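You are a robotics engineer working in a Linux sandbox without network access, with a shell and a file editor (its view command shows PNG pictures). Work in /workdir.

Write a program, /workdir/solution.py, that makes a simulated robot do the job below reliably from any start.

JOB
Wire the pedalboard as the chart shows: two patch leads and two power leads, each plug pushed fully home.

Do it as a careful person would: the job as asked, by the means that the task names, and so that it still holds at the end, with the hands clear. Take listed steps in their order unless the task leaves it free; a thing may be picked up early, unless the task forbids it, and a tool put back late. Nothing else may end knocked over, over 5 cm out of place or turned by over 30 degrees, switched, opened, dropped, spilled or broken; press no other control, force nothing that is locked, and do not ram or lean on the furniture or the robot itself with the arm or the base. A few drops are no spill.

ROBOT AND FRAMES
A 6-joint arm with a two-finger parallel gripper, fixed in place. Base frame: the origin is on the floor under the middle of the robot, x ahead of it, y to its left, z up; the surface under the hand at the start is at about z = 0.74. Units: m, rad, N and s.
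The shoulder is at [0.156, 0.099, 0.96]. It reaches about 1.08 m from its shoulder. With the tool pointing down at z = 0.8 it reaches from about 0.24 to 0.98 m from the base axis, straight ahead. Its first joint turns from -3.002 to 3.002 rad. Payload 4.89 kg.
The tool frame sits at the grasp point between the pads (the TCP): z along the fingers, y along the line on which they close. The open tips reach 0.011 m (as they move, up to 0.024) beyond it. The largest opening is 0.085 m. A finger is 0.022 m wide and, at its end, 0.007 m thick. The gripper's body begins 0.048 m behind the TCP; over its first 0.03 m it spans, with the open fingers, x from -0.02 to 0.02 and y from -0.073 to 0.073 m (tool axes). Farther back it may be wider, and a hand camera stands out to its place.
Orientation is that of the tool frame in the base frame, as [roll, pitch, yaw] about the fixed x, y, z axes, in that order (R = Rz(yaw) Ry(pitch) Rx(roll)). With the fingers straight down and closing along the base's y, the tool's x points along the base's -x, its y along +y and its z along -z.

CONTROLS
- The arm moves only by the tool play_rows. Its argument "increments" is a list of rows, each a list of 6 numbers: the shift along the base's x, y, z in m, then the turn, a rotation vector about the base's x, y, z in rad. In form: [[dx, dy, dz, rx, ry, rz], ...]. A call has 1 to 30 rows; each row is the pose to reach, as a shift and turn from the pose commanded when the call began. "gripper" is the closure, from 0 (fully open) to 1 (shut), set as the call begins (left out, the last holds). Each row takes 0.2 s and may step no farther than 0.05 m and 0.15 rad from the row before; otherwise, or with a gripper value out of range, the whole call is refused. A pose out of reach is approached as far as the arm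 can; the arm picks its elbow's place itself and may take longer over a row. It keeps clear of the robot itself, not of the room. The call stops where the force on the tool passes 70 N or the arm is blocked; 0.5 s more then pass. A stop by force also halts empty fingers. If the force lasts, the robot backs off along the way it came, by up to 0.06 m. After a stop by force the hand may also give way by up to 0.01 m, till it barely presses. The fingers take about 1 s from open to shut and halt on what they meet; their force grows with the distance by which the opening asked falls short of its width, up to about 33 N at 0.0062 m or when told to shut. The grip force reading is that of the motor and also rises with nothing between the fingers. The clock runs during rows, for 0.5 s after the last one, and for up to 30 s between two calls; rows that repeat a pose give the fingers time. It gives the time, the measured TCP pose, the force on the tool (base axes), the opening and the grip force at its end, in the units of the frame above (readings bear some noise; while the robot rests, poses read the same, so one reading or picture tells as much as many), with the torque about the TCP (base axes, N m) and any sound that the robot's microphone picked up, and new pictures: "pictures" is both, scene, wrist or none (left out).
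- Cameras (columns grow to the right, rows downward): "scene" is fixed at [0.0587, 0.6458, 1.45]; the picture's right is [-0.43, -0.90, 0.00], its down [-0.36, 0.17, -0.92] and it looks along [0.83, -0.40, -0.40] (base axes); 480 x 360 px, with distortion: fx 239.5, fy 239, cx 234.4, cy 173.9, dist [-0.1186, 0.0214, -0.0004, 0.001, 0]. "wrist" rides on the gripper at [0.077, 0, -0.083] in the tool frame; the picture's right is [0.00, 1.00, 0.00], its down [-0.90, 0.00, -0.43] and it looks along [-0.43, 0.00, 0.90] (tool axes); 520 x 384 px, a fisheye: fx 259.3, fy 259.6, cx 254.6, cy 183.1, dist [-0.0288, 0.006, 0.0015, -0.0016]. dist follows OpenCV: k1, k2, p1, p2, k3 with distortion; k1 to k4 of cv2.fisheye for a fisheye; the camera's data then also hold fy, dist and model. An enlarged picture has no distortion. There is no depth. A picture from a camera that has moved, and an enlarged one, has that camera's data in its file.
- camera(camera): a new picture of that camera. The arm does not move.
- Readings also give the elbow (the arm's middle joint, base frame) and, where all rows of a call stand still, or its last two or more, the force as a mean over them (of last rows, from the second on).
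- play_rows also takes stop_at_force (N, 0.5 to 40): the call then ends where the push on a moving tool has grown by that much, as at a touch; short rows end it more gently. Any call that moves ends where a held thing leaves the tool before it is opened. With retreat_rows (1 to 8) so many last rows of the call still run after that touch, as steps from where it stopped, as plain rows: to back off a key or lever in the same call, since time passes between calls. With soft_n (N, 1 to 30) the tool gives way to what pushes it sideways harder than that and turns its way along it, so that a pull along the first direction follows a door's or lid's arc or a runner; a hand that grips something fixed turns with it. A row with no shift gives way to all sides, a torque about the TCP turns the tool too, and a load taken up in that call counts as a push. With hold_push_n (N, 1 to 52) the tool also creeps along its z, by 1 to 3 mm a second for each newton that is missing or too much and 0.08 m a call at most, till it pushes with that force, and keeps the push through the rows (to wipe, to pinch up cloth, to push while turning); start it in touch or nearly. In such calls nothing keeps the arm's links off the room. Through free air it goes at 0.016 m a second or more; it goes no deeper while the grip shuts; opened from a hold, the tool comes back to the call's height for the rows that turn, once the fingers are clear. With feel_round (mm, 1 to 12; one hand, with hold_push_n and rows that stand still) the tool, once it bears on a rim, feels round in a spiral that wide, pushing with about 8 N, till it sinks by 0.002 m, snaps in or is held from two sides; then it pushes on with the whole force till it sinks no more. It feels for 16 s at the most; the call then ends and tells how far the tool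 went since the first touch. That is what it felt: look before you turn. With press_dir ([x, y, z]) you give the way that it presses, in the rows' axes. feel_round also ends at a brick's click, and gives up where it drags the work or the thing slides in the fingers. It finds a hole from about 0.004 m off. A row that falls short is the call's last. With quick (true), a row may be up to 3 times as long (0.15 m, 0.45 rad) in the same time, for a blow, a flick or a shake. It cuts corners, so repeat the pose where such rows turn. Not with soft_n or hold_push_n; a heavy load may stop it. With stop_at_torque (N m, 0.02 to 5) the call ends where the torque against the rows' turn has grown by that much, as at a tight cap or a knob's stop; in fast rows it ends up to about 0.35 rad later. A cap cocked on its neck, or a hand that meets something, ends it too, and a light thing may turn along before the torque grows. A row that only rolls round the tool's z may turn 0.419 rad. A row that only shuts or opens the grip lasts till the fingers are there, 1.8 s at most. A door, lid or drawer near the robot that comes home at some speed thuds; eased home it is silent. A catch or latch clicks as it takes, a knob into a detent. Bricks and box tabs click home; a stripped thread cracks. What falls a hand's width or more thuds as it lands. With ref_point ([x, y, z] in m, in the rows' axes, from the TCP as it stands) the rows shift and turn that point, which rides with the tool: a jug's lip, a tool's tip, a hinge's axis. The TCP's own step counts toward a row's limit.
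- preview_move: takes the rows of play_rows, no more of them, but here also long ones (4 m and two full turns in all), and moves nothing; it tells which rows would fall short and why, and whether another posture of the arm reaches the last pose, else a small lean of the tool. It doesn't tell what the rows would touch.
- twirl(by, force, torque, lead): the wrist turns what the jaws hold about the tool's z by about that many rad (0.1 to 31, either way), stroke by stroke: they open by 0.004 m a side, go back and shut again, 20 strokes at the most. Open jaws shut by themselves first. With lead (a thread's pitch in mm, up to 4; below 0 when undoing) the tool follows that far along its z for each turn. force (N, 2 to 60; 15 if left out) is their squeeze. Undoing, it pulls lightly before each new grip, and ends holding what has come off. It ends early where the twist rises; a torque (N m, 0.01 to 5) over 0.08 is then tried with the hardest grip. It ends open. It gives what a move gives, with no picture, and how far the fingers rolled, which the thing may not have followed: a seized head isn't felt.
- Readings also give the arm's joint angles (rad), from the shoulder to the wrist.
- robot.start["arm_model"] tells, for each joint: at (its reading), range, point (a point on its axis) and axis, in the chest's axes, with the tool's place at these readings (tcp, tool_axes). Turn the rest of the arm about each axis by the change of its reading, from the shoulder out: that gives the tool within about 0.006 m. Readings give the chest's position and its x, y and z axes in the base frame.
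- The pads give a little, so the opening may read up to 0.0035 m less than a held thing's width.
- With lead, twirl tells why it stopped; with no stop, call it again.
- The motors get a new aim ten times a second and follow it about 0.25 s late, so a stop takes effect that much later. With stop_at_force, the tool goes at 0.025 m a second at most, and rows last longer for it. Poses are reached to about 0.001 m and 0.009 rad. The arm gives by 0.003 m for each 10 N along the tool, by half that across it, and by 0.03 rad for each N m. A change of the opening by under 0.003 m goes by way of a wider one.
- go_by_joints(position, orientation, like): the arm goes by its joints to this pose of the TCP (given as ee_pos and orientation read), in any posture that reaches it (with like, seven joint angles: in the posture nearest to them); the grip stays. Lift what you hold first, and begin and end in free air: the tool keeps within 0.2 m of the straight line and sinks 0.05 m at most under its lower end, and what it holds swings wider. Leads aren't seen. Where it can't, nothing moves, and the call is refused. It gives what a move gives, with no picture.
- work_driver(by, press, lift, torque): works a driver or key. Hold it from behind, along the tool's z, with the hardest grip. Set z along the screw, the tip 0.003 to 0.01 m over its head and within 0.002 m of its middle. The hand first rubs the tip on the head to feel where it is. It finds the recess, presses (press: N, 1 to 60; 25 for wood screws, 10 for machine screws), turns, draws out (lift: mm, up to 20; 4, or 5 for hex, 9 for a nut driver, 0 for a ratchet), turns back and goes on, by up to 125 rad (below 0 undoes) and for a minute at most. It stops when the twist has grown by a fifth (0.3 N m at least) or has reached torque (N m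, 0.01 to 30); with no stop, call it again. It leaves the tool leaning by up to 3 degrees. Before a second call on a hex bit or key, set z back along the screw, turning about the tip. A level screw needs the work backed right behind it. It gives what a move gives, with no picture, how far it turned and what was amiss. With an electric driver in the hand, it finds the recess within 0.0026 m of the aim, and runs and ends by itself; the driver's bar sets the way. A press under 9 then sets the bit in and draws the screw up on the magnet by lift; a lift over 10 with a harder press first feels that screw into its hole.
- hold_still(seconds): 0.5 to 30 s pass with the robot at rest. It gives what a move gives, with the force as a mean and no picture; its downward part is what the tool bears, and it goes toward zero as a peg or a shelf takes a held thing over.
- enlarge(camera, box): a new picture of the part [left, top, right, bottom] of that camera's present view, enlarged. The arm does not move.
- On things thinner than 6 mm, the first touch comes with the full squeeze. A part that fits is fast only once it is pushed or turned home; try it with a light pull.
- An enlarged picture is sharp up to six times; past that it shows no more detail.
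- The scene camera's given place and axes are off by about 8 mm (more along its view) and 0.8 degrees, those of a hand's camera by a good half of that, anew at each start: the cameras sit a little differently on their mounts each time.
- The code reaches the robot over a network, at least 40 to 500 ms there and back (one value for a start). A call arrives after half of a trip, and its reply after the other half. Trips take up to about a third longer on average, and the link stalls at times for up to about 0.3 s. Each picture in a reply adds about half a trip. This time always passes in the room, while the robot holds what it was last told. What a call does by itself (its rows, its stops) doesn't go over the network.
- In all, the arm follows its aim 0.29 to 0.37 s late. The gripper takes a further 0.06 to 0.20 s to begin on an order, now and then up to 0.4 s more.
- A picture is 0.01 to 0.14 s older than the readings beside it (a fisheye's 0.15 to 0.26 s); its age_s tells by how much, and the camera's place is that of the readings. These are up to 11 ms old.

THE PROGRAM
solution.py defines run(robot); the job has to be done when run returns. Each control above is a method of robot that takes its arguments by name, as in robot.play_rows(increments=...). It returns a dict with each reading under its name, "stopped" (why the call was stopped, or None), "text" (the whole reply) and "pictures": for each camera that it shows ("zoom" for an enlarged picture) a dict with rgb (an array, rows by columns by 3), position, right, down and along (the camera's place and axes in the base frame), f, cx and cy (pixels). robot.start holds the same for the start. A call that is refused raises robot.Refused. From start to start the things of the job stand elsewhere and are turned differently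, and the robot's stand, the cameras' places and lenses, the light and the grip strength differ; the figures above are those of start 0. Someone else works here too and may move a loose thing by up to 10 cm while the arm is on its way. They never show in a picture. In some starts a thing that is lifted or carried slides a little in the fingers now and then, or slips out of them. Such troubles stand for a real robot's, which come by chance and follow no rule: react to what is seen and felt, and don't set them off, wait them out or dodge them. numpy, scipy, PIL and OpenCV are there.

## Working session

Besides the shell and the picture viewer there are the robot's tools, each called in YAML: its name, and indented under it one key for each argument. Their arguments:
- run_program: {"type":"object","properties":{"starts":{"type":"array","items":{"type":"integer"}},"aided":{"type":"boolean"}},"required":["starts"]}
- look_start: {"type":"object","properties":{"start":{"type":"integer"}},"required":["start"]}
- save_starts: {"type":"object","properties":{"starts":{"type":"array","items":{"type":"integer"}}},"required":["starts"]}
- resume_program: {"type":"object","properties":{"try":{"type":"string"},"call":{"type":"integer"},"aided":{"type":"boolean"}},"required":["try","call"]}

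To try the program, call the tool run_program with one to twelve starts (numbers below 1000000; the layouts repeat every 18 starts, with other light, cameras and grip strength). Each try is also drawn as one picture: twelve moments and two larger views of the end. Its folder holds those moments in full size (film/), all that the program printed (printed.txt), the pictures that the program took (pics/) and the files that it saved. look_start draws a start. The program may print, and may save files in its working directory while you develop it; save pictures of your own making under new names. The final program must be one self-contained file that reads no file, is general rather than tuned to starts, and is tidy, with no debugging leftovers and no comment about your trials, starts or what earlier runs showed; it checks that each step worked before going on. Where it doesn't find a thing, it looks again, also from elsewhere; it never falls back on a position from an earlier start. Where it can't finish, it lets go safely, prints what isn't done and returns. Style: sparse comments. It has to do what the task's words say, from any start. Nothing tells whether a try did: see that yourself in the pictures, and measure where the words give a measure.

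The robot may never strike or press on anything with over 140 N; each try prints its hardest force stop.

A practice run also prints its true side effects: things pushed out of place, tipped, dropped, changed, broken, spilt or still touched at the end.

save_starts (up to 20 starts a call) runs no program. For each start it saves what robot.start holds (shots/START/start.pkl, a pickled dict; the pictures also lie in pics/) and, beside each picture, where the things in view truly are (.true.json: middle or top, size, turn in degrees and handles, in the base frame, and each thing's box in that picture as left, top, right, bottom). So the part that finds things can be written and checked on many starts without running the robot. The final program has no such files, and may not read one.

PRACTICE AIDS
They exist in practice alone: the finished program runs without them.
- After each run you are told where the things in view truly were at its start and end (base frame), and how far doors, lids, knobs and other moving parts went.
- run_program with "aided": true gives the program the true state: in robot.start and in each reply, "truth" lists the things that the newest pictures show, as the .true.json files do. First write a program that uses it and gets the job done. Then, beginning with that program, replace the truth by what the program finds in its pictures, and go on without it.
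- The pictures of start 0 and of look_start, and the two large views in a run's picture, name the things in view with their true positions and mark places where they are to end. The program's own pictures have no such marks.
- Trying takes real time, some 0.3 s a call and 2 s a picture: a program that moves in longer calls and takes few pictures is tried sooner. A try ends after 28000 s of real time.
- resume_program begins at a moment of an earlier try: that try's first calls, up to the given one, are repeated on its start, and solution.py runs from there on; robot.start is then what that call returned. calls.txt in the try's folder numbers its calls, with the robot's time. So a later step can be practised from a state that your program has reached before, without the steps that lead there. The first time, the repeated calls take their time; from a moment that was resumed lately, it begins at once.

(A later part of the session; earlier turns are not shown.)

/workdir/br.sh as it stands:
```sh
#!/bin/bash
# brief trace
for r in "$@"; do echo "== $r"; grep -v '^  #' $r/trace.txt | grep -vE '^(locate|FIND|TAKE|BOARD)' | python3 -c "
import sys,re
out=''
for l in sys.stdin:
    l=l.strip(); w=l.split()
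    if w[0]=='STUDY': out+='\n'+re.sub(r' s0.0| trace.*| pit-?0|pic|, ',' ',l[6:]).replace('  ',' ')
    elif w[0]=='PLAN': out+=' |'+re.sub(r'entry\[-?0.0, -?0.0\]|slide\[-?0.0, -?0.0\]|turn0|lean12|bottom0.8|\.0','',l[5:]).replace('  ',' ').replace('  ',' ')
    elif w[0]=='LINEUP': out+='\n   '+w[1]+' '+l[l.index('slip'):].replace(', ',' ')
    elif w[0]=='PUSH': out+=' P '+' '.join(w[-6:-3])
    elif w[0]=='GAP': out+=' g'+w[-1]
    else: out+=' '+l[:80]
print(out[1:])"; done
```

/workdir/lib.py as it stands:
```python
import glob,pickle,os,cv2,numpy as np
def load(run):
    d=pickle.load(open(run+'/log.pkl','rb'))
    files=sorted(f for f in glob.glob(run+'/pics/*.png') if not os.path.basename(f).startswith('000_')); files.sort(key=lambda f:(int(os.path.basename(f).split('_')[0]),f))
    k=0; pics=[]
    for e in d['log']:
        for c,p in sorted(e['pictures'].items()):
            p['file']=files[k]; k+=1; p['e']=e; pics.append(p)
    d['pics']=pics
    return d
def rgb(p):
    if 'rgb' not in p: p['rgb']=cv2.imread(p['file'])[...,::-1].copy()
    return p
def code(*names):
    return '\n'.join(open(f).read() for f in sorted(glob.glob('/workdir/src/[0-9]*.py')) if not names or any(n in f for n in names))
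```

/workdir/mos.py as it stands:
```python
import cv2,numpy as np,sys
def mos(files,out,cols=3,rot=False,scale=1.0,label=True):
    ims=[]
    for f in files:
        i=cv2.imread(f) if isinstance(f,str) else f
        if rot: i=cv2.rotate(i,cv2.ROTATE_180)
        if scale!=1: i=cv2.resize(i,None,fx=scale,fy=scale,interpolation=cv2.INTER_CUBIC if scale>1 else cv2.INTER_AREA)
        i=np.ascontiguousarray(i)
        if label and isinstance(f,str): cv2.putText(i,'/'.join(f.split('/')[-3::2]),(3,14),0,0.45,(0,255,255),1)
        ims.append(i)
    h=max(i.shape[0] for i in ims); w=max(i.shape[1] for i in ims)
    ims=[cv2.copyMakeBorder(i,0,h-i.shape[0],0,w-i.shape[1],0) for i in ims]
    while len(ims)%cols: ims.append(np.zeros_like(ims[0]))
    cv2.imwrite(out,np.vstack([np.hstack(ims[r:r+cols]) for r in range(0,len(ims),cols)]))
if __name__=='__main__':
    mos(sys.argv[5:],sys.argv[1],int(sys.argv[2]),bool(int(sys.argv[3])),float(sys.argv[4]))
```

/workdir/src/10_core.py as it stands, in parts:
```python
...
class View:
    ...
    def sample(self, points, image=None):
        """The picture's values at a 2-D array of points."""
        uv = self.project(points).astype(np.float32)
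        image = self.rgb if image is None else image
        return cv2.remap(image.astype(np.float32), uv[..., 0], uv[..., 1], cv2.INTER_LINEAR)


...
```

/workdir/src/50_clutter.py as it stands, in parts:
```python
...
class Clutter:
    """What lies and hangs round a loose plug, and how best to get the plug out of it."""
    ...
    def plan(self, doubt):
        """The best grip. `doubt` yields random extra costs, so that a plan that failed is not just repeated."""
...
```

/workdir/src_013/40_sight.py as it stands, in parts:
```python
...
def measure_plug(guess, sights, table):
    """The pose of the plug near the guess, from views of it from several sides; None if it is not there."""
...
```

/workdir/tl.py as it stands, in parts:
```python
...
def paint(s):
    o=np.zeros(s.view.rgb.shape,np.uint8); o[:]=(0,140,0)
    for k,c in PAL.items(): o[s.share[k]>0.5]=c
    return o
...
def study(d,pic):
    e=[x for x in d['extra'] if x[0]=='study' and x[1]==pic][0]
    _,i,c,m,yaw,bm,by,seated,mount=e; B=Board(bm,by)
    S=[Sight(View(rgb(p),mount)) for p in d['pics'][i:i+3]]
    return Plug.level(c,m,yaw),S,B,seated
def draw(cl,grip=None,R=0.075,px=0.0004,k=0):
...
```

run_program:
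  starts: [20,30,33,39,18,23,34,25,19,22]
  aided: true

```text
start 20: the program ran to its end; ended at 738 s after 427 calls; force stops 0; side effects: none; picture: runs/015_start20/film.png
truly, at the start (base frame, m): yellow patch lead middle [0.654, 0.13, 0.743]; yellow patch plug middle [0.755, 0.18, 0.747], turned -85.0 degrees; yellow patch plug middle [0.762, 0.1, 0.747], turned -85.0 degrees; white power lead middle [0.757, 0.047, 0.743]; orange patch lead middle [0.736, -0.12, 0.744]; orange patch plug middle [0.837, -0.071, 0.747], turned -85.0 degrees; orange patch plug middle [0.844, -0.15, 0.747], turned -85.0 degrees; purple power lead middle [0.727, -0.362, 0.743]; purple power plug middle [0.801, -0.285, 0.746], turned -66.0 degrees; purple power plug middle [0.833, -0.358, 0.746], turned -66.0 degrees
truly, at the end (base frame, m): yellow patch lead middle [0.803, 0.014, 0.768]; yellow patch plug middle [0.902, 0.06, 0.781], turned -87.0 degrees; yellow patch plug middle [0.904, 0.005, 0.781], turned -87.0 degrees; white power lead middle [0.805, -0.083, 0.764]; white power plug middle [0.9, -0.027, 0.781], turned -87.0 degrees; white power plug middle [0.904, -0.122, 0.781], turned -87.0 degrees; orange patch lead middle [0.814, -0.145, 0.766]; orange patch plug middle [0.907, -0.058, 0.781], turned -87.0 degrees; orange patch plug middle [0.915, -0.225, 0.781], turned -88.0 degrees; purple power lead middle [0.812, -0.212, 0.764]; purple power plug middle [0.906, -0.162, 0.781], turned -87.0 degrees; purple power plug middle [0.91, -0.257, 0.781], turned -87.0 degrees
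All eight plugs are home.
yT y y o o we wes wTe we p p

start 30: the program ran to its end; ended at 733 s after 381 calls; force stops 0; side effects: none; picture: runs/015_start30/film.png
truly, at the start (base frame, m): yellow patch lead middle [0.616, 0.287, 0.743]; yellow patch plug middle [0.723, 0.32, 0.747], turned -94.0 degrees; yellow patch plug middle [0.718, 0.241, 0.747], turned -94.0 degrees; white power lead middle [0.663, 0.134, 0.743]; white power plug middle [0.755, 0.186, 0.746], turned -83.0 degrees; white power plug middle [0.765, 0.106, 0.746], turned -83.0 degrees; orange patch lead middle [0.667, -0.011, 0.744]; orange patch plug middle [0.767, 0.04, 0.747], turned -84.0 degrees; orange patch plug middle [0.776, -0.039, 0.747], turned -84.0 degrees; purple power lead middle [0.562, -0.056, 0.737]; purple power plug middle [0.664, -0.029, 0.746], turned -97.0 degrees; purple power plug middle [0.653, -0.109, 0.746], turned -99.0 degrees
truly, at the end (base frame, m): yellow patch lead middle [0.754, 0.135, 0.767]; yellow patch plug middle [0.859, 0.159, 0.781], turned -93.0 degrees; yellow patch plug middle [0.856, 0.103, 0.781], turned -93.0 degrees; white power lead middle [0.749, 0.031, 0.765]; white power plug middle [0.848, 0.073, 0.781], turned -93.0 degrees; white power plug middle [0.843, -0.022, 0.781], turned -93.0 degrees; orange patch lead middle [0.751, -0.037, 0.767]; orange patch plug middle [0.853, 0.041, 0.781], turned -93.0 degrees; orange patch plug middle [0.844, -0.126, 0.781], turned -94.0 degrees; purple power lead middle [0.742, -0.11, 0.765]; purple power plug middle [0.841, -0.062, 0.781], turned -93.0 degrees; purple power plug middle [0.836, -0.157, 0.781], turned -93.0 degrees; pedalboard middle [0.927, 0.012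, 0.781], turned -93.0 degrees
Trying again: something was in the way of the white plug
All eight plugs are home.
y y o o we we we p pT p

start 33: the program ran to its end; ended at 610 s after 348 calls; force stops 0; side effects: none; picture: runs/015_start33/film.png
truly, at the start (base frame, m): yellow patch lead middle [0.619, 0.211, 0.744]; yellow patch plug middle [0.725, 0.249, 0.747], turned -91.0 degrees; yellow patch plug middle [0.723, 0.169, 0.747], turned -91.0 degrees; white power lead middle [0.649, 0.09, 0.743]; white power plug middle [0.755, 0.08, 0.746], turned -117.0 degrees; white power plug middle [0.718, 0.009, 0.746], turned -117.0 degrees; orange patch lead middle [0.594, -0.045, 0.744]; orange patch plug middle [0.704, -0.068, 0.747], turned -122.0 degrees; orange patch plug middle [0.661, -0.135, 0.747], turned -122.0 degrees; purple power lead middle [0.659, -0.248, 0.743]; purple power plug middle [0.759, -0.211, 0.746], turned -92.0 degrees; purple power plug middle [0.756, -0.291, 0.746], turned -92.0 degrees
truly, at the end (base frame, m): yellow patch lead middle [0.728, -0.004, 0.773]; yellow patch plug middle [0.799, 0.07, 0.781], turned -86.0 degrees; yellow patch plug middle [0.803, 0.014, 0.781], turned -87.0 degrees; white power lead middle [0.709, -0.088, 0.77]; white power plug middle [0.798, -0.017, 0.781], turned -87.0 degrees; white power plug middle [0.803, -0.112, 0.781], turned -87.0 degrees; orange patch lead middle [0.715, -0.138, 0.765]; orange patch plug middle [0.806, -0.048, 0.781], turned -86.0 degrees; orange patch plug middle [0.815, -0.215, 0.781], turned -87.0 degrees; purple power lead middle [0.713, -0.203, 0.761]; purple power plug middle [0.806, -0.152, 0.781], turned -87.0 degrees; purple power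 plug middle [0.811, -0.247, 0.781], turned -87.0 degrees; pedalboard middle [0.883, -0.068, 0.781], turned -87.0 degrees
All eight plugs are home.
y y o o wes wT we pe p

start 39: the program ran to its end; ended at 582 s after 350 calls; force stops 0; side effects: none; picture: runs/015_start39/film.png
truly, at the start (base frame, m): yellow patch lead middle [0.638, 0.118, 0.745]; yellow patch plug middle [0.715, 0.199, 0.747], turned -63.0 degrees; yellow patch plug middle [0.751, 0.13, 0.747], turned -65.0 degrees; white power lead middle [0.646, 0.045, 0.743]; white power plug middle [0.752, 0.06, 0.746], turned -99.0 degrees; white power plug middle [0.732, -0.015, 0.746], turned -106.0 degrees; orange patch lead middle [0.627, -0.055, 0.744]; orange patch plug middle [0.737, -0.095, 0.747], turned -127.0 degrees; orange patch plug middle [0.686, -0.141, 0.747], turned -122.0 degrees; purple power lead middle [0.622, -0.271, 0.743]; purple power plug middle [0.724, -0.241, 0.746], turned -96.0 degrees; purple power plug middle [0.715, -0.321, 0.746], turned -96.0 degrees
truly, at the end (base frame, m): yellow patch lead middle [0.703, 0.03, 0.769]; yellow patch plug middle [0.806, 0.066, 0.781], turned -89.0 degrees; yellow patch plug middle [0.807, 0.01, 0.781], turned -88.0 degrees; white power lead middle [0.707, -0.062, 0.767]; white power plug middle [0.801, -0.021, 0.781], turned -89.0 degrees; white power plug middle [0.804, -0.116, 0.781], turned -89.0 degrees; orange patch lead middle [0.713, -0.138, 0.766]; orange patch plug middle [0.809, -0.052, 0.781], turned -88.0 degrees; orange patch plug middle [0.813, -0.219, 0.781], turned -89.0 degrees; purple power lead middle [0.71, -0.204, 0.765]; purple power plug middle [0.805, -0.156, 0.781],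 turned -89.0 degrees; purple power plug middle [0.807, -0.251, 0.781], turned -88.0 degrees; pedalboard middle [0.885, -0.075, 0.781], turned -89.0 degrees
All eight plugs are home.
y y o o we wT w p p

start 18: the program ran to its end; ended at 777 s after 371 calls; force stops 0; side effects: none; picture: runs/015_start18/film.png
truly, at the start (base frame, m): yellow patch lead middle [0.708, 0.332, 0.744]; yellow patch plug middle [0.806, 0.388, 0.747], turned -81.0 degrees; yellow patch plug middle [0.818, 0.309, 0.747], turned -81.0 degrees; white power lead middle [0.645, 0.098, 0.743]; white power plug middle [0.698, 0.19, 0.746], turned -52.0 degrees; white power plug middle [0.747, 0.127, 0.746], turned -52.0 degrees; orange patch lead middle [0.578, -0.04, 0.744]; orange patch plug middle [0.662, 0.035, 0.747], turned -69.0 degrees; orange patch plug middle [0.69, -0.04, 0.747], turned -69.0 degrees; purple power lead middle [0.626, -0.197, 0.743]; purple power plug middle [0.727, -0.164, 0.746], turned -94.0 degrees; purple power plug middle [0.721, -0.244, 0.746], turned -94.0 degrees; tailpiece stud middle [0.68, -0.402, 0.756], turned -90.0 degrees
truly, at the end (base frame, m): yellow patch lead middle [0.699, 0.14, 0.77]; yellow patch plug middle [0.803, 0.173, 0.781], turned -91.0 degrees; yellow patch plug middle [0.802, 0.116, 0.781], turned -90.0 degrees; white power lead middle [0.699, 0.048, 0.767]; white power plug middle [0.795, 0.086, 0.781], turned -91.0 degrees; white power plug middle [0.794, -0.009, 0.781], turned -91.0 degrees; orange patch lead middle [0.703, -0.028, 0.766]; orange patch plug middle [0.801, 0.054, 0.781], turned -90.0 degrees; orange patch plug middle [0.799, -0.113, 0.781], turned -91.0 degrees; purple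 power lead middle [0.697, -0.094, 0.765]; purple power plug middle [0.794, -0.049, 0.781], turned -91.0 degrees; purple power plug middle [0.793, -0.144, 0.781], turned -90.0 degrees; pedalboard middle [0.876, 0.029, 0.781], turned -91.0 degrees
All eight plugs are home.
yT y y o o wTe we wes p p

start 23: the program ran to its end; ended at 1328 s after 696 calls; force stops 0; side effects: none; picture: runs/015_start23/film.png
truly, at the start (base frame, m): yellow patch lead middle [0.66, 0.119, 0.743]; yellow patch plug middle [0.754, 0.181, 0.747], turned -77.0 degrees; yellow patch plug middle [0.772, 0.103, 0.747], turned -77.0 degrees; white power lead middle [0.74, 0.074, 0.742]; white power plug middle [0.846, 0.117, 0.746], turned -122.0 degrees; white power plug middle [0.803, 0.049, 0.746], turned -122.0 degrees; orange patch lead middle [0.702, -0.184, 0.745]; orange patch plug middle [0.79, -0.116, 0.747], turned -73.0 degrees; orange patch plug middle [0.815, -0.192, 0.747], turned -74.0 degrees; purple power lead middle [0.715, -0.278, 0.743]
truly, at the end (base frame, m): yellow patch lead middle [0.803, 0.043, 0.769]; yellow patch plug middle [0.907, 0.069, 0.781], turned -91.0 degrees; yellow patch plug middle [0.906, 0.013, 0.781], turned -91.0 degrees; white power lead middle [0.832, -0.089, 0.765]; white power plug middle [0.898, -0.112, 0.781], turned -91.0 degrees; white power plug middle [0.899, -0.018, 0.781], turned -91.0 degrees; orange patch lead middle [0.808, -0.135, 0.769]; orange patch plug middle [0.905, -0.049, 0.781], turned -91.0 degrees; orange patch plug middle [0.902, -0.216, 0.781], turned -91.0 degrees; purple power lead middle [0.799, -0.197, 0.765]; purple power plug middle [0.897, -0.152, 0.781], turned -91.0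 degrees; purple power plug middle [0.895, -0.247, 0.781], turned -91.0 degrees
Trying again: the white plug would not go into ('supply', 'A')
Trying again: the white plug has moved
Trying again: the white plug has moved
Trying again: the white plug has moved
Trying again: the white plug has moved
Trying again: a white plug was not where it seemed to be
Trying again: a white plug was not where it seemed to be
Trying again: a white plug was not where it seemed to be
All eight plugs are home.
y y o o wes wT wes we wTe wTe wTe wTe p p wTe w we

start 34: the program ran to its end; ended at 544 s after 317 calls; force stops 0; side effects: none; picture: runs/015_start34/film.png
truly, at the start (base frame, m): yellow patch lead middle [0.634, 0.155, 0.745]; yellow patch plug middle [0.709, 0.238, 0.747], turned -63.0 degrees; yellow patch plug middle [0.746, 0.167, 0.747], turned -63.0 degrees; white power lead middle [0.685, 0.089, 0.743]; white power plug middle [0.792, 0.108, 0.746], turned -101.0 degrees; white power plug middle [0.771, 0.031, 0.746], turned -102.0 degrees; orange patch lead middle [0.64, -0.007, 0.744]; orange patch plug middle [0.751, -0.033, 0.747], turned -122.0 degrees; orange patch plug middle [0.709, -0.093, 0.747], turned -121.0 degrees; purple power lead middle [0.711, -0.268, 0.743]; purple power plug middle [0.802, -0.213, 0.746], turned -81.0 degrees; purple power plug middle [0.814, -0.292, 0.746], turned -81.0 degrees
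truly, at the end (base frame, m): yellow patch lead middle [0.742, 0.156, 0.769]; yellow patch plug middle [0.845, 0.19, 0.781], turned -87.0 degrees; yellow patch plug middle [0.848, 0.134, 0.781], turned -87.0 degrees; white power lead middle [0.751, 0.048, 0.761]; white power plug middle [0.843, 0.103, 0.781], turned -86.0 degrees; white power plug middle [0.849, 0.008, 0.781], turned -87.0 degrees; orange patch lead middle [0.759, -0.017, 0.768]; orange patch plug middle [0.851, 0.072, 0.781], turned -86.0 degrees; orange patch plug middle [0.861, -0.095, 0.781], turned -87.0 degrees; purple power lead middle [0.758, -0.084, 0.765]; purple power plug middle [0.851, -0.032, 0.781], turned -86.0 degrees; purple power plug middle [0.857, -0.127, 0.781], turned -85.0 degrees; pedalboard middle [0.928, 0.052, 0.781], turned -87.0 degrees
All eight plugs are home.
y y o o w w p p

start 25: the program ran to its end; ended at 683 s after 379 calls; force stops 0; side effects: none; picture: runs/015_start25/film.png
truly, at the start (base frame, m): yellow patch lead middle [0.735, 0.139, 0.745]; yellow patch plug middle [0.847, 0.151, 0.747], turned -104.0 degrees; yellow patch plug middle [0.826, 0.073, 0.747], turned -104.0 degrees; white power lead middle [0.737, 0.075, 0.743]; white power plug middle [0.835, 0.115, 0.746], turned -90.0 degrees; white power plug middle [0.835, 0.035, 0.746], turned -90.0 degrees; orange patch lead middle [0.696, -0.028, 0.744]; orange patch plug middle [0.806, -0.046, 0.747], turned -120.0 degrees; orange patch plug middle [0.766, -0.115, 0.747], turned -120.0 degrees; purple power lead middle [0.763, -0.167, 0.745]; purple power plug middle [0.852, -0.099, 0.746], turned -83.0 degrees
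truly, at the end (base frame, m): yellow patch lead middle [0.799, 0.127, 0.766]; yellow patch plug middle [0.899, 0.17, 0.781], turned -89.0 degrees; yellow patch plug middle [0.9, 0.114, 0.781], turned -89.0 degrees; white power lead middle [0.8, 0.035, 0.761]; white power plug middle [0.894, 0.083, 0.781], turned -89.0 degrees; white power plug middle [0.896, -0.012, 0.781], turned -89.0 degrees; orange patch lead middle [0.804, -0.034, 0.771]; orange patch plug middle [0.903, -0.116, 0.781], turned -90.0 degrees; purple power lead middle [0.802, -0.112, 0.764]; purple power plug middle [0.898, -0.147, 0.781], turned -89.0 degrees
Trying again: something was in the way of the orange plug
All eight plugs are home.
y y o os os we we pT pe p

start 19: the program ran to its end; ended at 634 s after 319 calls; force stops 0; side effects: none; picture: runs/015_start19/film.png
truly, at the start (base frame, m): yellow patch lead middle [0.699, 0.218, 0.744]; yellow patch plug middle [0.809, 0.241, 0.747], turned -99.0 degrees; yellow patch plug middle [0.797, 0.162, 0.747], turned -99.0 degrees; white power lead middle [0.728, 0.025, 0.743]; white power plug middle [0.816, 0.086, 0.746], turned -77.0 degrees; white power plug middle [0.833, 0.008, 0.746], turned -77.0 degrees; orange patch lead middle [0.696, -0.101, 0.744]; orange patch plug middle [0.799, -0.056, 0.747], turned -87.0 degrees; orange patch plug middle [0.803, -0.136, 0.747], turned -87.0 degrees; purple power lead middle [0.692, -0.25, 0.743]; purple power plug middle [0.777, -0.185, 0.746], turned -75.0 degrees; purple power plug middle [0.798, -0.262, 0.746], turned -75.0 degrees; tailpiece stud middle [0.78, -0.452, 0.756], turned -90.0 degrees
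truly, at the end (base frame, m): yellow patch lead middle [0.795, 0.058, 0.77]; yellow patch plug middle [0.898, 0.091, 0.781], turned -90.0 degrees; yellow patch plug middle [0.899, 0.035, 0.781], turned -89.0 degrees; white power lead middle [0.797, -0.035, 0.768]; white power plug middle [0.892, 0.004, 0.781], turned -90.0 degrees; white power plug middle [0.893, -0.091, 0.781], turned -90.0 degrees; orange patch lead middle [0.802, -0.111, 0.767]; orange patch plug middle [0.899, -0.027, 0.781], turned -89.0 degrees; orange patch plug middle [0.9, -0.194, 0.781], turned -90.0 degrees; purple power lead middle [0.797, -0.177, 0.766]; purple power plug middle [0.893, -0.131, 0.781], turned -90.0 degrees; purple power plug middle [0.894, -0.226, 0.781], turned -90.0 degrees
All eight plugs are home.
y y o o w wes ps p

start 22: the program ran to its end; ended at 616 s after 370 calls; force stops 0; side effects: none; picture: runs/015_start22/film.png
truly, at the start (base frame, m): yellow patch lead middle [0.715, 0.301, 0.744]; yellow patch plug middle [0.821, 0.337, 0.747], turned -92.0 degrees; yellow patch plug middle [0.818, 0.257, 0.747], turned -92.0 degrees; white power lead middle [0.701, 0.167, 0.743]; white power plug middle [0.798, 0.124, 0.746], turned -92.0 degrees; orange patch lead middle [0.728, 0.018, 0.744]; orange patch plug middle [0.825, 0.075, 0.747], turned -80.0 degrees; orange patch plug middle [0.839, -0.003, 0.747], turned -80.0 degrees; purple power lead middle [0.747, -0.116, 0.743]; purple power plug middle [0.83, -0.048, 0.746], turned -73.0 degrees; purple power plug middle [0.853, -0.125, 0.746], turned -73.0 degrees
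truly, at the end (base frame, m): yellow patch lead middle [0.798, 0.175, 0.771]; yellow patch plug middle [0.902, 0.206, 0.781], turned -91.0 degrees; yellow patch plug middle [0.902, 0.15, 0.781], turned -90.0 degrees; white power lead middle [0.799, 0.083, 0.769]; white power plug middle [0.895, 0.12, 0.781], turned -91.0 degrees; white power plug middle [0.894, 0.024, 0.781], turned -91.0 degrees; orange patch lead middle [0.803, 0.005, 0.768]; orange patch plug middle [0.901, 0.088, 0.781], turned -90.0 degrees; orange patch plug middle [0.9, -0.079, 0.781], turned -91.0 degrees; purple power lead middle [0.798, -0.062, 0.762]; purple power plug middle [0.894, -0.016, 0.781], turned -90.0 degrees; purple power plug middle [0.893, -0.111, 0.781], turned -90.0 degrees
All eight plugs are home.
y y o o we ws pe pT p
```

```bash
cd /workdir; cp -r runs/015_* keep/; cat > bd.sh <<'E'
#!/bin/bash
# final board offsets, give-ways, stops, sounds
for r in "$@"; do echo "$r $(grep '^locate' $r/trace.txt | tail -1) gw$(grep -c "'give_way'" $r/trace.txt) stop$(grep -c 'slide stopped' $r/trace.txt) $(grep -o 'heard: [a-z]*' $r/trace.txt | sort | uniq -c | tr -s ' \n' ' ') gaps $(grep '^GAP' $r/trace.txt | tail -8 | awk '{print $NF}' | tr '\n' ' ')"; done
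E
chmod +x bd.sh; ./bd.sh keep/015_*; ./br.sh keep/015_start23 | tail -n +10 | cut -c1-250
```

```text
keep/015_start18 locate [-0.3, -0.8, 0.0] 0.1 gw0 stop0  8 heard: snap  gaps -0.2 -0.2 0.0 -0.1 0.2 -0.1 0.1 -0.2 
keep/015_start19 locate [-0.3, -0.4, 0.0] 0.1 gw0 stop0  8 heard: snap  gaps -0.1 -0.2 -0.1 -0.3 0.1 -0.6 0.0 -0.5 
keep/015_start20 locate [-0.5, -0.3, 0.0] -0.0 gw3 stop1  8 heard: snap  gaps -0.1 0.0 -0.1 -0.3 0.0 0.2 0.0 -0.2 
keep/015_start22 locate [-0.6, -0.0, -0.2] 0.0 gw0 stop0  8 heard: snap  gaps -0.4 -0.2 -0.4 -0.4 -0.3 -0.5 -0.2 -0.5 
keep/015_start23 locate [-0.0, -0.1, 0.1] 0.1 gw0 stop0  8 heard: snap  gaps 0.3 -0.1 -0.1 -0.1 0.2 0.1 0.1 0.3 
keep/015_start25 locate [-0.5, -1.2, 0.0] 0.0 gw0 stop0  8 heard: snap  gaps -0.3 -0.2 -0.1 -0.1 0.1 0.0 -0.3 0.3 
keep/015_start30 locate [-0.3, 0.2, 0.0] 0.0 gw1 stop0  8 heard: snap  gaps -0.3 -0.3 -0.3 -0.2 0.0 -0.2 0.0 0.5 
keep/015_start33 locate [-0.5, -0.0, 0.0] -0.0 gw3 stop1  8 heard: snap  gaps -0.3 0.1 -0.1 -0.2 0.1 -0.5 0.0 -0.3 
keep/015_start34 locate [-0.1, -0.3, 0.0] 0.0 gw0 stop0  8 heard: snap  gaps 0.3 -0.1 -0.3 -0.2 0.0 -0.1 0.0 0.4 
keep/015_start39 locate [-0.1, -0.0, 0.0] 0.1 gw0 stop0  8 heard: snap  gaps 0.0 -0.2 -0.3 -0.3 0.0 -0.4 -0.1 -0.2 
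 46 white(l120 d85 z7.4 yaw49 pit-6 ) err[-1.6 -0.2 1.3] 3.5 tilt90 like 0.91  |FINAL along24 lean9 bottom2.8 entry[8, -0] slide[-7, -7] cost8.7
   pic50 slip -1.6 -0.0 err[-2.7 0.7 2.5] 3.1 tilt91 w 0.0111 P PUSH -3.3:0.2 -2.2:14.8 !! TROUBLE press the white plug would not go into ('supply', 'A') #190
 55 white(l67 d111 z25.1 yaw-121 pit7 ) err[1.2 -1.5 -0.9] -16.7 tilt97 like 0.82  |TOW along16 lean0 bottom20 slide[-0, -30] turn60 cost11.8
 65 white(l48 d115 z16.4 yaw-98 pit-18 ) err[0.9 -2.9 7.1] 3.5 tilt68 like 0.92  |FINAL along24 lean3 bottom12.3 entry[-0, -16] slide[-4, -9] cost27.2 !! TROUBLE take the white plug has moved #244
 75 white(l48 d115 z15.6 yaw-99 pit-12 ) err[2.0 -2.7 6.3] 1.6 tilt68 like 0.87  |FINAL along24 lean14 bottom11.3 entry[-0, -16] cost28.5 !! TROUBLE take the white plug has moved #266
 85 white(l49 d115 z16.1 yaw-97 pit-20 ) err[0.7 -2.8 6.8] 3.6 tilt68 like 0.81  |TOW along16 lean0 bottom7.8 entry[8, 16] slide[-11, 28] turn49 cost31.3 !! TROUBLE take the white plug has moved #288
 95 white(l49 d115 z16.1 yaw-96 pit-22 ) err[-0.0 -2.9 6.7] 4.6 tilt68 like 0.64  |TOW along16 lean0 bottom7.6 entry[8, 16] slide[-15, 37] turn48 cost31.7 !! TROUBLE take the white plug has moved #310 !! TROUBLE study a white plug was not where it se
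 116 white(l108 d121 z11.2 yaw114 pit-20 ) err[-1.0 0.8 1.0] -10.3 tilt68 like 0.99  |TOW along22 lean0 bottom5.4 entry[-16, -0] turn-57 cost12.6
 128 white(l121 d127 z9.1 yaw58 pit-12 ) err[-2.2 0.5 0.8] -4.0 tilt81 like 1.07  |TOW along16 lean0 bottom5.4 entry[8, 0] slide[4, -9] cost17.4
 135 purple(l-191 d87 z5.6 yaw-13 ) err[-1.5 -0.9 -0.3] 0.3 tilt90 like 1.53  |FINAL along24  cost0
   pic139 slip -2.8 -0.0 err[-0.5 0.5 1.6] -0.0 tilt94 w 0.0112 P 2.9:8.3 6.8:6.5 6.9:11.6 g0.8 P 8.9:11.4 9.2:14.2 9.2:18.2 g0.1
 147 purple(l-265 d103 z5.6 yaw-51 ) err[0.3 -1.1 -0.3] 0.3 tilt90 like 1.59  |FINAL along24  cost0
   pic151 slip -0.3 -0.0 err[-0.6 0.2 -0.2] -0.7 tilt90 w 0.0112 P 8.9:6.0 9.2:10.2 9.2:11.1 g-0.1 g0.3 g0.0 g0.0 g-0.2 g0.1 g-0.1 !! TROUBLE study a white plug was not where it seemed to be #503
 175 white(l125 d111 z8.4 yaw57 pit-10 ) err[-2.1 0.5 0.2] 0.9 tilt80 like 1.41  |TOW along16 lean0 bottom1.2 entry[8, -0] slide[-8, -18] cost13.4
 187 white(l112 d96 z9.3 yaw51 pit-13 ) err[-2.4 0.6 0.9] -0.1 tilt76 like 1.39  |FINAL along24 lean5 bottom5 cost0.2
   pic191 slip 0.1 -0.0 err[-1.4 -0.2 0.6] -0.7 tilt89 w 0.0112 P 8.9:5.6 9.4:7.0 9.4:11.1 g-0.2 !! TROUBLE study a white plug was not where it seemed to be #607
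 218 white(l74 d162 z7.7 yaw-132 pit-10 ) err[1.3 0.1 0.1] 5.7 tilt81 like 0.98  |FINAL along24 lean7 bottom3.3 entry[-0, 12] cost25.5
   pic222 slip 0.4 -0.0 err[2.0 -0.3 2.2] -5.2 tilt96 w 0.0114 P 12.6:9.0 12.8:10.7 13.0:14.9 g1.7 P 8.1:11.2 8.1:15.3 9.2:18.2 g0.4 g0.3 g-0.1 g-0.1 g-0.1 g0.2 g0.1 g0.1 g0.3
```

```bash
cd /workdir; grep -B2 -A3 'snap' keep/015_start23/trace.txt | grep -E "push|PUSH|snap" | cut -c1-175 | sed 's/play//; s/\[.push., .g.\]//' | tail -32; python3 - <<'E'
from lib import *
d=load('keep/015_start23')
print([ {k:v for k,v in e.items() if k not in('truth','pictures','kw')} for e in d['log'] if 'snap' in str({k:v for k,v in e.items() if k!='truth'})][:1])
from mos import mos
mos([d['pics'][i]['file'] for i in (45,46,47,48,49,50,55,56,57,65,66,67)],'v/a.png',4,rot=True,scale=0.72)
E
```

```text
  #124 3   t229.0 p[0.8899, -0.0485, 0.8006] F[-9.72, 1.64, 0.78] w0.0133  ['heard: snap']
  #125 3   t230.3 p[0.8903, -0.0485, 0.8007] F[-13.68, 1.31, 1.29] w0.0133  
PUSH -2.8:-0.1 3.9:1.4 6.4:0.4 12.9:3.9 18.4:6.0 26.3:11.6 28.6:10.3 28.7:10.0 29.8:9.7 30.2:13.7 side 1.1 1.3
  #156 4   t285.5 p[0.8746, -0.216, 0.8011] F[-8.66, 0.28, 2.32] w0.0136  
  #157 5   t287.3 p[0.8839, -0.2163, 0.8013] F[-8.81, 0.03, 0.36] w0.0136  
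  #158 3   t288.6 p[0.8852, -0.2163, 0.8013] F[-8.76, 0.39, 0.8] w0.0136  ['heard: snap']
  #159 3   t290.0 p[0.8859, -0.2163, 0.8012] F[-10.08, 0.32, 1.0] w0.0136  
  #160 3   t291.4 p[0.8859, -0.2163, 0.8012] F[-12.8, 0.36, 1.39] w0.0136  
  #161 3   t292.7 p[0.886, -0.2163, 0.8012] F[-16.29, 1.58, 1.93] w0.0136  
  #422 4   t843.4 p[0.8838, -0.1525, 0.8022] F[-4.15, 2.54, -0.12] w0.0112  
  #423 3   t844.7 p[0.8859, -0.1523, 0.8021] F[-8.27, 0.6, 0.97] w0.0112  
  #424 3   t846.1 p[0.8898, -0.1525, 0.8023] F[-6.51, 0.41, -0.31] w0.0112  ['heard: snap']
  #425 3   t847.4 p[0.89, -0.1525, 0.8024] F[-11.59, 0.79, 1.83] w0.0112  
PUSH -2.9:0.1 0.9:4.2 2.9:8.3 6.8:6.5 6.9:11.6 side 0.6 1.8
  #471 3   t928.1 p[0.8824, -0.248, 0.8017] F[-4.38, 3.56, -0.96] w0.0112  
  #472 3   t929.5 p[0.8852, -0.2475, 0.8019] F[-6.07, 1.63, -1.52] w0.0112  
  #473 3   t930.8 p[0.8869, -0.2476, 0.8019] F[-6.08, 0.54, -1.63] w0.0112  ['heard: snap']
  #474 3   t932.2 p[0.8877, -0.2476, 0.8018] F[-6.0, 1.24, -1.91] w0.0112  
  #475 3   t933.5 p[0.8881, -0.2476, 0.8019] F[-10.18, 1.18, -0.84] w0.0112  
  #476 3   t934.9 p[0.8881, -0.2476, 0.8019] F[-11.1, 1.13, -0.29] w0.0112  
  #570 4   t1105.1 p[0.8824, -0.0168, 0.8] F[-1.59, -2.27, 0.71] w0.0112  
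  #571 3   t1106.4 p[0.8843, -0.0171, 0.8] F[-5.1, -1.24, 0.52] w0.0112  
  #572 3   t1107.8 p[0.889, -0.0171, 0.7998] F[-5.59, -0.98, 0.91] w0.0112  ['heard: snap']
  #573 3   t1109.1 p[0.8895, -0.017, 0.8002] F[-7.07, -1.53, 1.2] w0.0112  
  #574 3   t1110.5 p[0.8896, -0.0171, 0.8004] F[-11.16, -0.97, 0.89] w0.0112  
PUSH -3.1:-0.1 2.4:1.5 4.2:5.1 8.9:5.6 9.4:7.0 9.4:11.1 side -1.2 0.9
  #652 3   t1273.4 p[0.8883, -0.1124, 0.8017] F[-10.43, 1.38, 1.63] w0.0114  
  #653 3   t1274.8 p[0.8896, -0.1128, 0.8019] F[-9.25, 2.22, 1.94] w0.0114  
  #654 3   t1276.1 p[0.8918, -0.1126, 0.8019] F[-9.51, 1.0, 2.08] w0.0114  ['heard: snap']
  #655 3   t1277.5 p[0.8919, -0.1126, 0.8019] F[-8.98, 1.08, 2.34] w0.0114  
  #656 3   t1278.8 p[0.8922, -0.1125, 0.802] F[-10.75, -0.18, 0.78] w0.0114  
  #657 3   t1280.2 p[0.8925, -0.1123, 0.8022] F[-14.88, 1.05, 0.78] w0.0114  
[{'stopped': None, 't': 90.1, 'ee_pos': [0.8886, 0.0139, 0.8015], 'orientation': [-3.14, 0.208, 3.122], 'force': [-8.4, 0.5, 2.4], 'mean force': [-8.94, 1.33, 2.62], 'moment': [0.02, 0.07, 0.03], 'grip_width': 0.0134, 'grasp_force': 24.9, 'joint angles': [-0.154, 0.908, 0.0, 1.211, 2.325, 1.545, -0.131], 'elbow': [0.3941, -0.0432, 1.2186], "joints allow a turn about the tool's z of": [3.142, -2.793], 'chest position': [-0.0001, -0.0001, 0.9599], 'chest axes': [[1.0, 0.0, 0.0003], [0.0, 1.0, 0.0], [-0.0003, 0.0, 1.0]], 'heard': 'snap', 'call': 'play_rows', 'n': 48, 'tag': 'push', 'where': ['move', 'push', 'g', 'press', 'g']}]
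```

View /workdir/v/a.png

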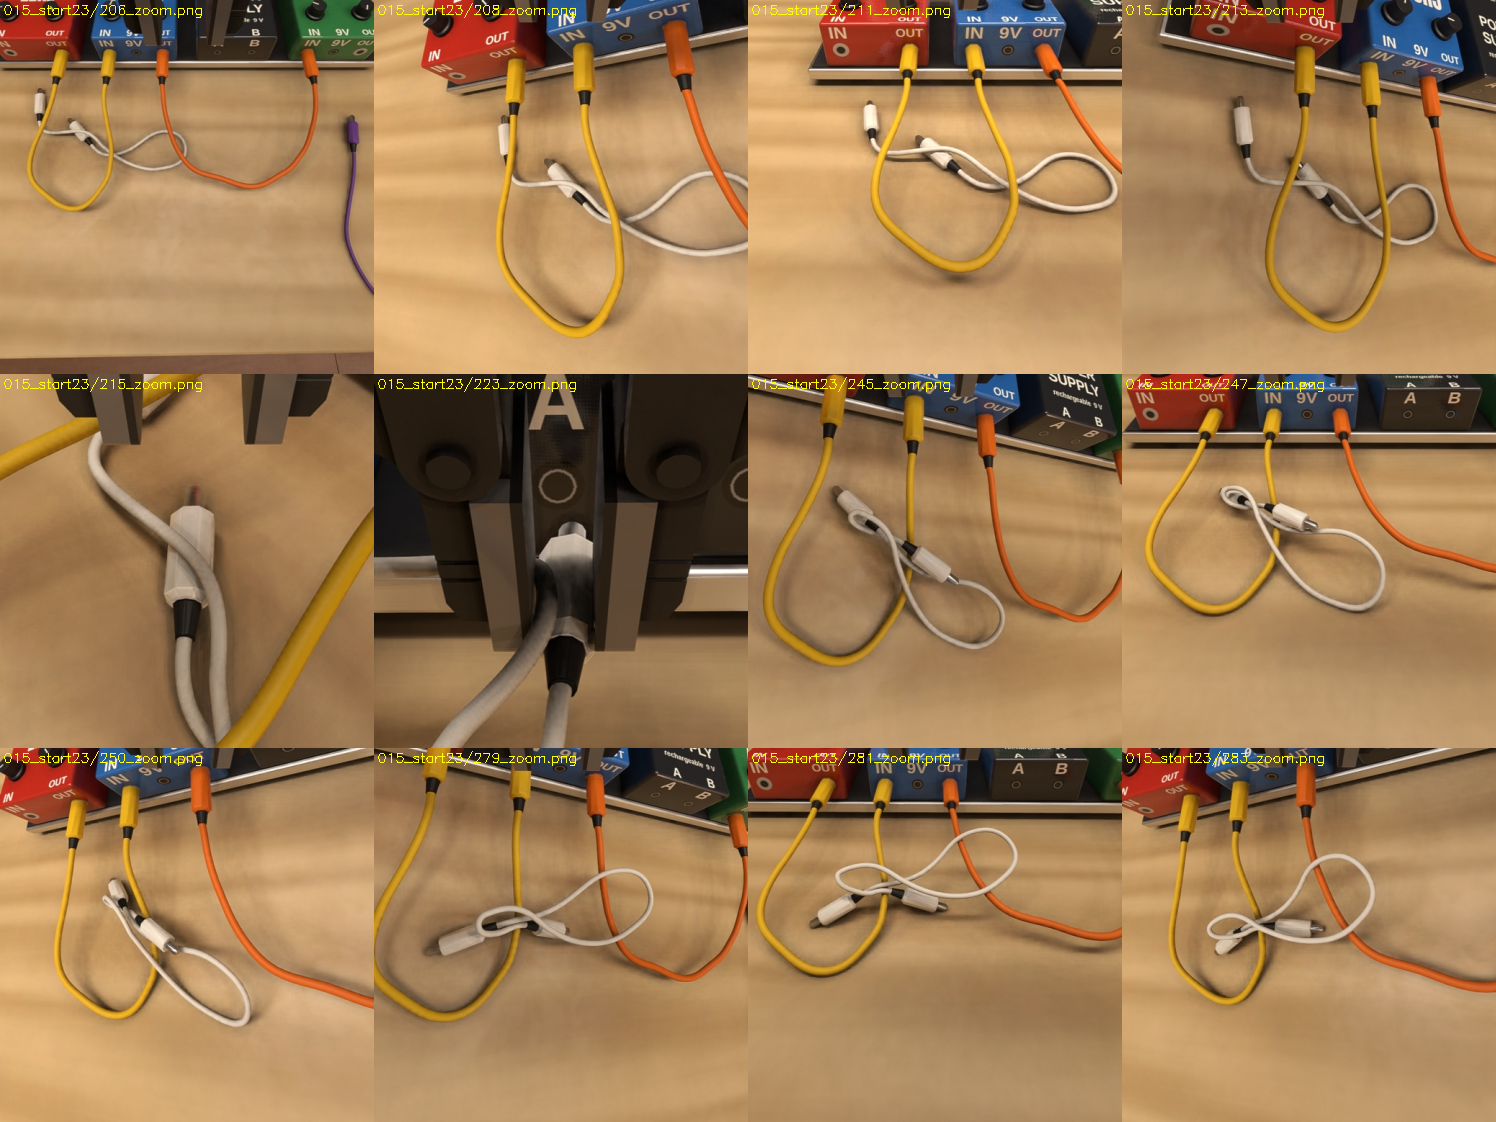

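```bash
cd /workdir; ./br.sh keep/015_start23 | head -5 | cut -c1-250; ./br.sh keep/011_start5 | head -7 | cut -c1-250; python3 - <<'E'
from lib import *
d=load('keep/015_start23')
from mos import mos
mos([d['pics'][i]['file'] for i in (8,9,10,12,13,17,18,19,20,22,23,27)],'v/a.png',4,rot=True,scale=0.72)
E
```

```text
== keep/015_start23
 9 yellow(l171 d153 z6.7 yaw14 ) err[-1.9 -0.7 -0.2] -0.2 tilt90 like 1.47  |FINAL along48  cost8
   pic13 slip 0.2 -0.0 err[-0.6 0.0 0.0] -0.2 tilt90 w 0.0134 P 29.5:9.0 30.2:12.1 30.1:18.2 g-0.3
 19 yellow(l243 d158 z6.7 yaw71 ) err[-1.6 0.3 -0.2] 0.6 tilt90 like 1.35  |FINAL along48  cost0
   pic23 slip 0.0 -0.0 err[-0.4 -0.1 -0.3] -0.0 tilt90 w 0.0136 P 30.8:8.8 30.9:10.7 31.0:16.4 g-0.7
== keep/011_start5
 9 yellow(l171 d154 z6.7 yaw14 ) err[-1.6 0.6 -0.2] -0.2 tilt90 like 1.32  |FINAL along48  cost0
   pic13 slip 1.6 err[-1.2 0.4 -0.0] -0.1 tilt90 w 0.0134 P 31.2:9.3 31.4:9.1 31.4:14.3 g-0.8
 19 yellow(l242 d159 z6.7 yaw70 ) err[0.0 0.8 -0.2] 0.4 tilt90 like 1.23  |FINAL along48  cost0
   pic23 slip 0.2 err[0.4 -0.1 0.5] -0.1 tilt90 w 0.0135 P 30.8:9.0 31.3:9.1 31.8:13.7 g-0.7
 28 orange(l-47 d129 z6.7 yaw19 ) err[-0.5 1.2 -0.1] 0.6 tilt90 like 1.38  |FINAL along48  cost0
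   pic32 slip 0.4 err[0.3 0.2 -0.3] 0.1 tilt90 w 0.0132 P 31.4:8.9 31.8:12.7 31.9:16.7 g-0.6
```

View /workdir/v/a.png

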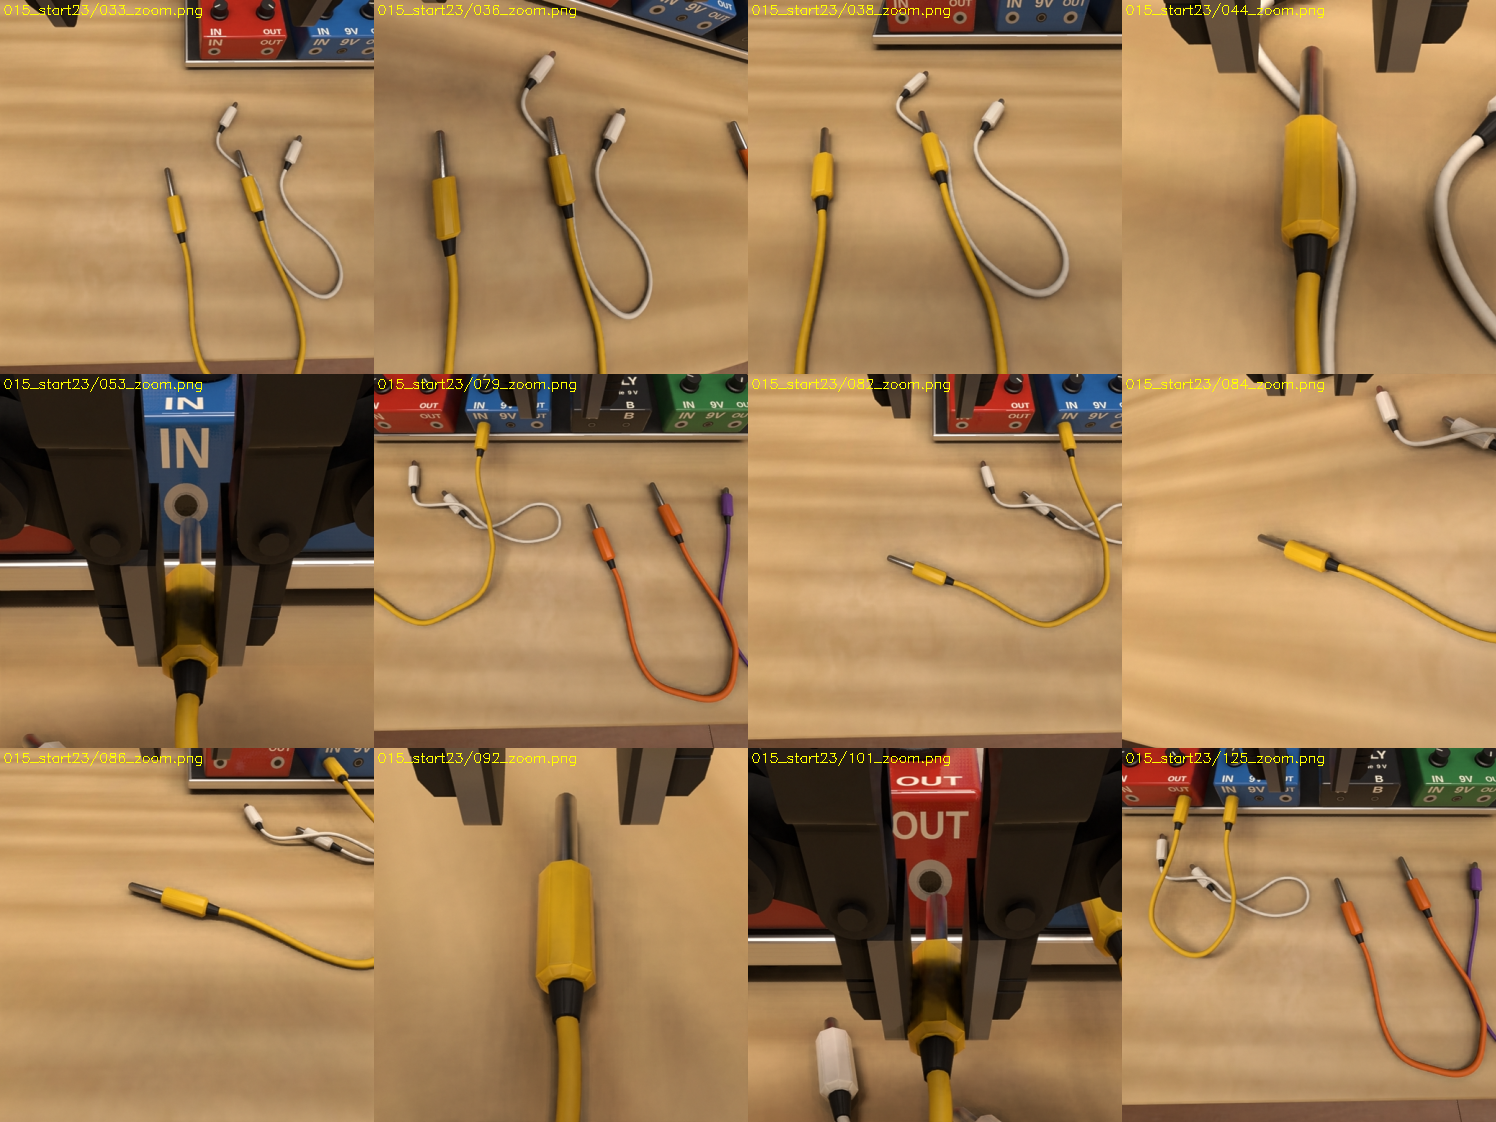

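```bash
cd /workdir; cat > sv3.py <<'E'
from tl import *
ims=[]
for a in sys.argv[1:]:
    r,L=a.split(':'); d=load('keep/'+r)
    for i in map(int,L.split(',')):
        g,S,B,se=study(d,i); p=measure_plug(g,S,B.table); cl=Clutter(p,S,B,se); gr=cl.plan(lambda:0)
        ims+=[draw(cl,gr,R=0.045,px=0.00028,k=k) for k in range(3)]
        m=p.middle; gg=np.arange(-0.045,0.045,0.00028); grid=m-gg[:,None,None]*B.inward-gg[None,:,None]*B.left
        ims+=[S[k].view.sample(grid,paint(S[k])).astype(np.uint8) for k in (0,2)]
        print(a,i,gr.final,round(gr.along*1e3),round(gr.bottom*1e3-B.table*1e3,1),np.round(Rot.from_euler('z',-gr.yaw).apply(gr.slide)*1e3)[:2],round(gr.cost,1))
mos(ims,'v/a.png',5)
E
python3 sv3.py 015_start23:9,46 011_start5:9 015_start20:9
```

```text
015_start23:9,46 9 True 48 0.8 [0. 0.] 8.0
015_start23:9,46 46 True 24 2.8 [-7. -7.] 8.7
011_start5:9 9 True 48 0.8 [0. 0.] 0.0
015_start20:9 9 False 47 5.4 [11. 28.] 10.0
```

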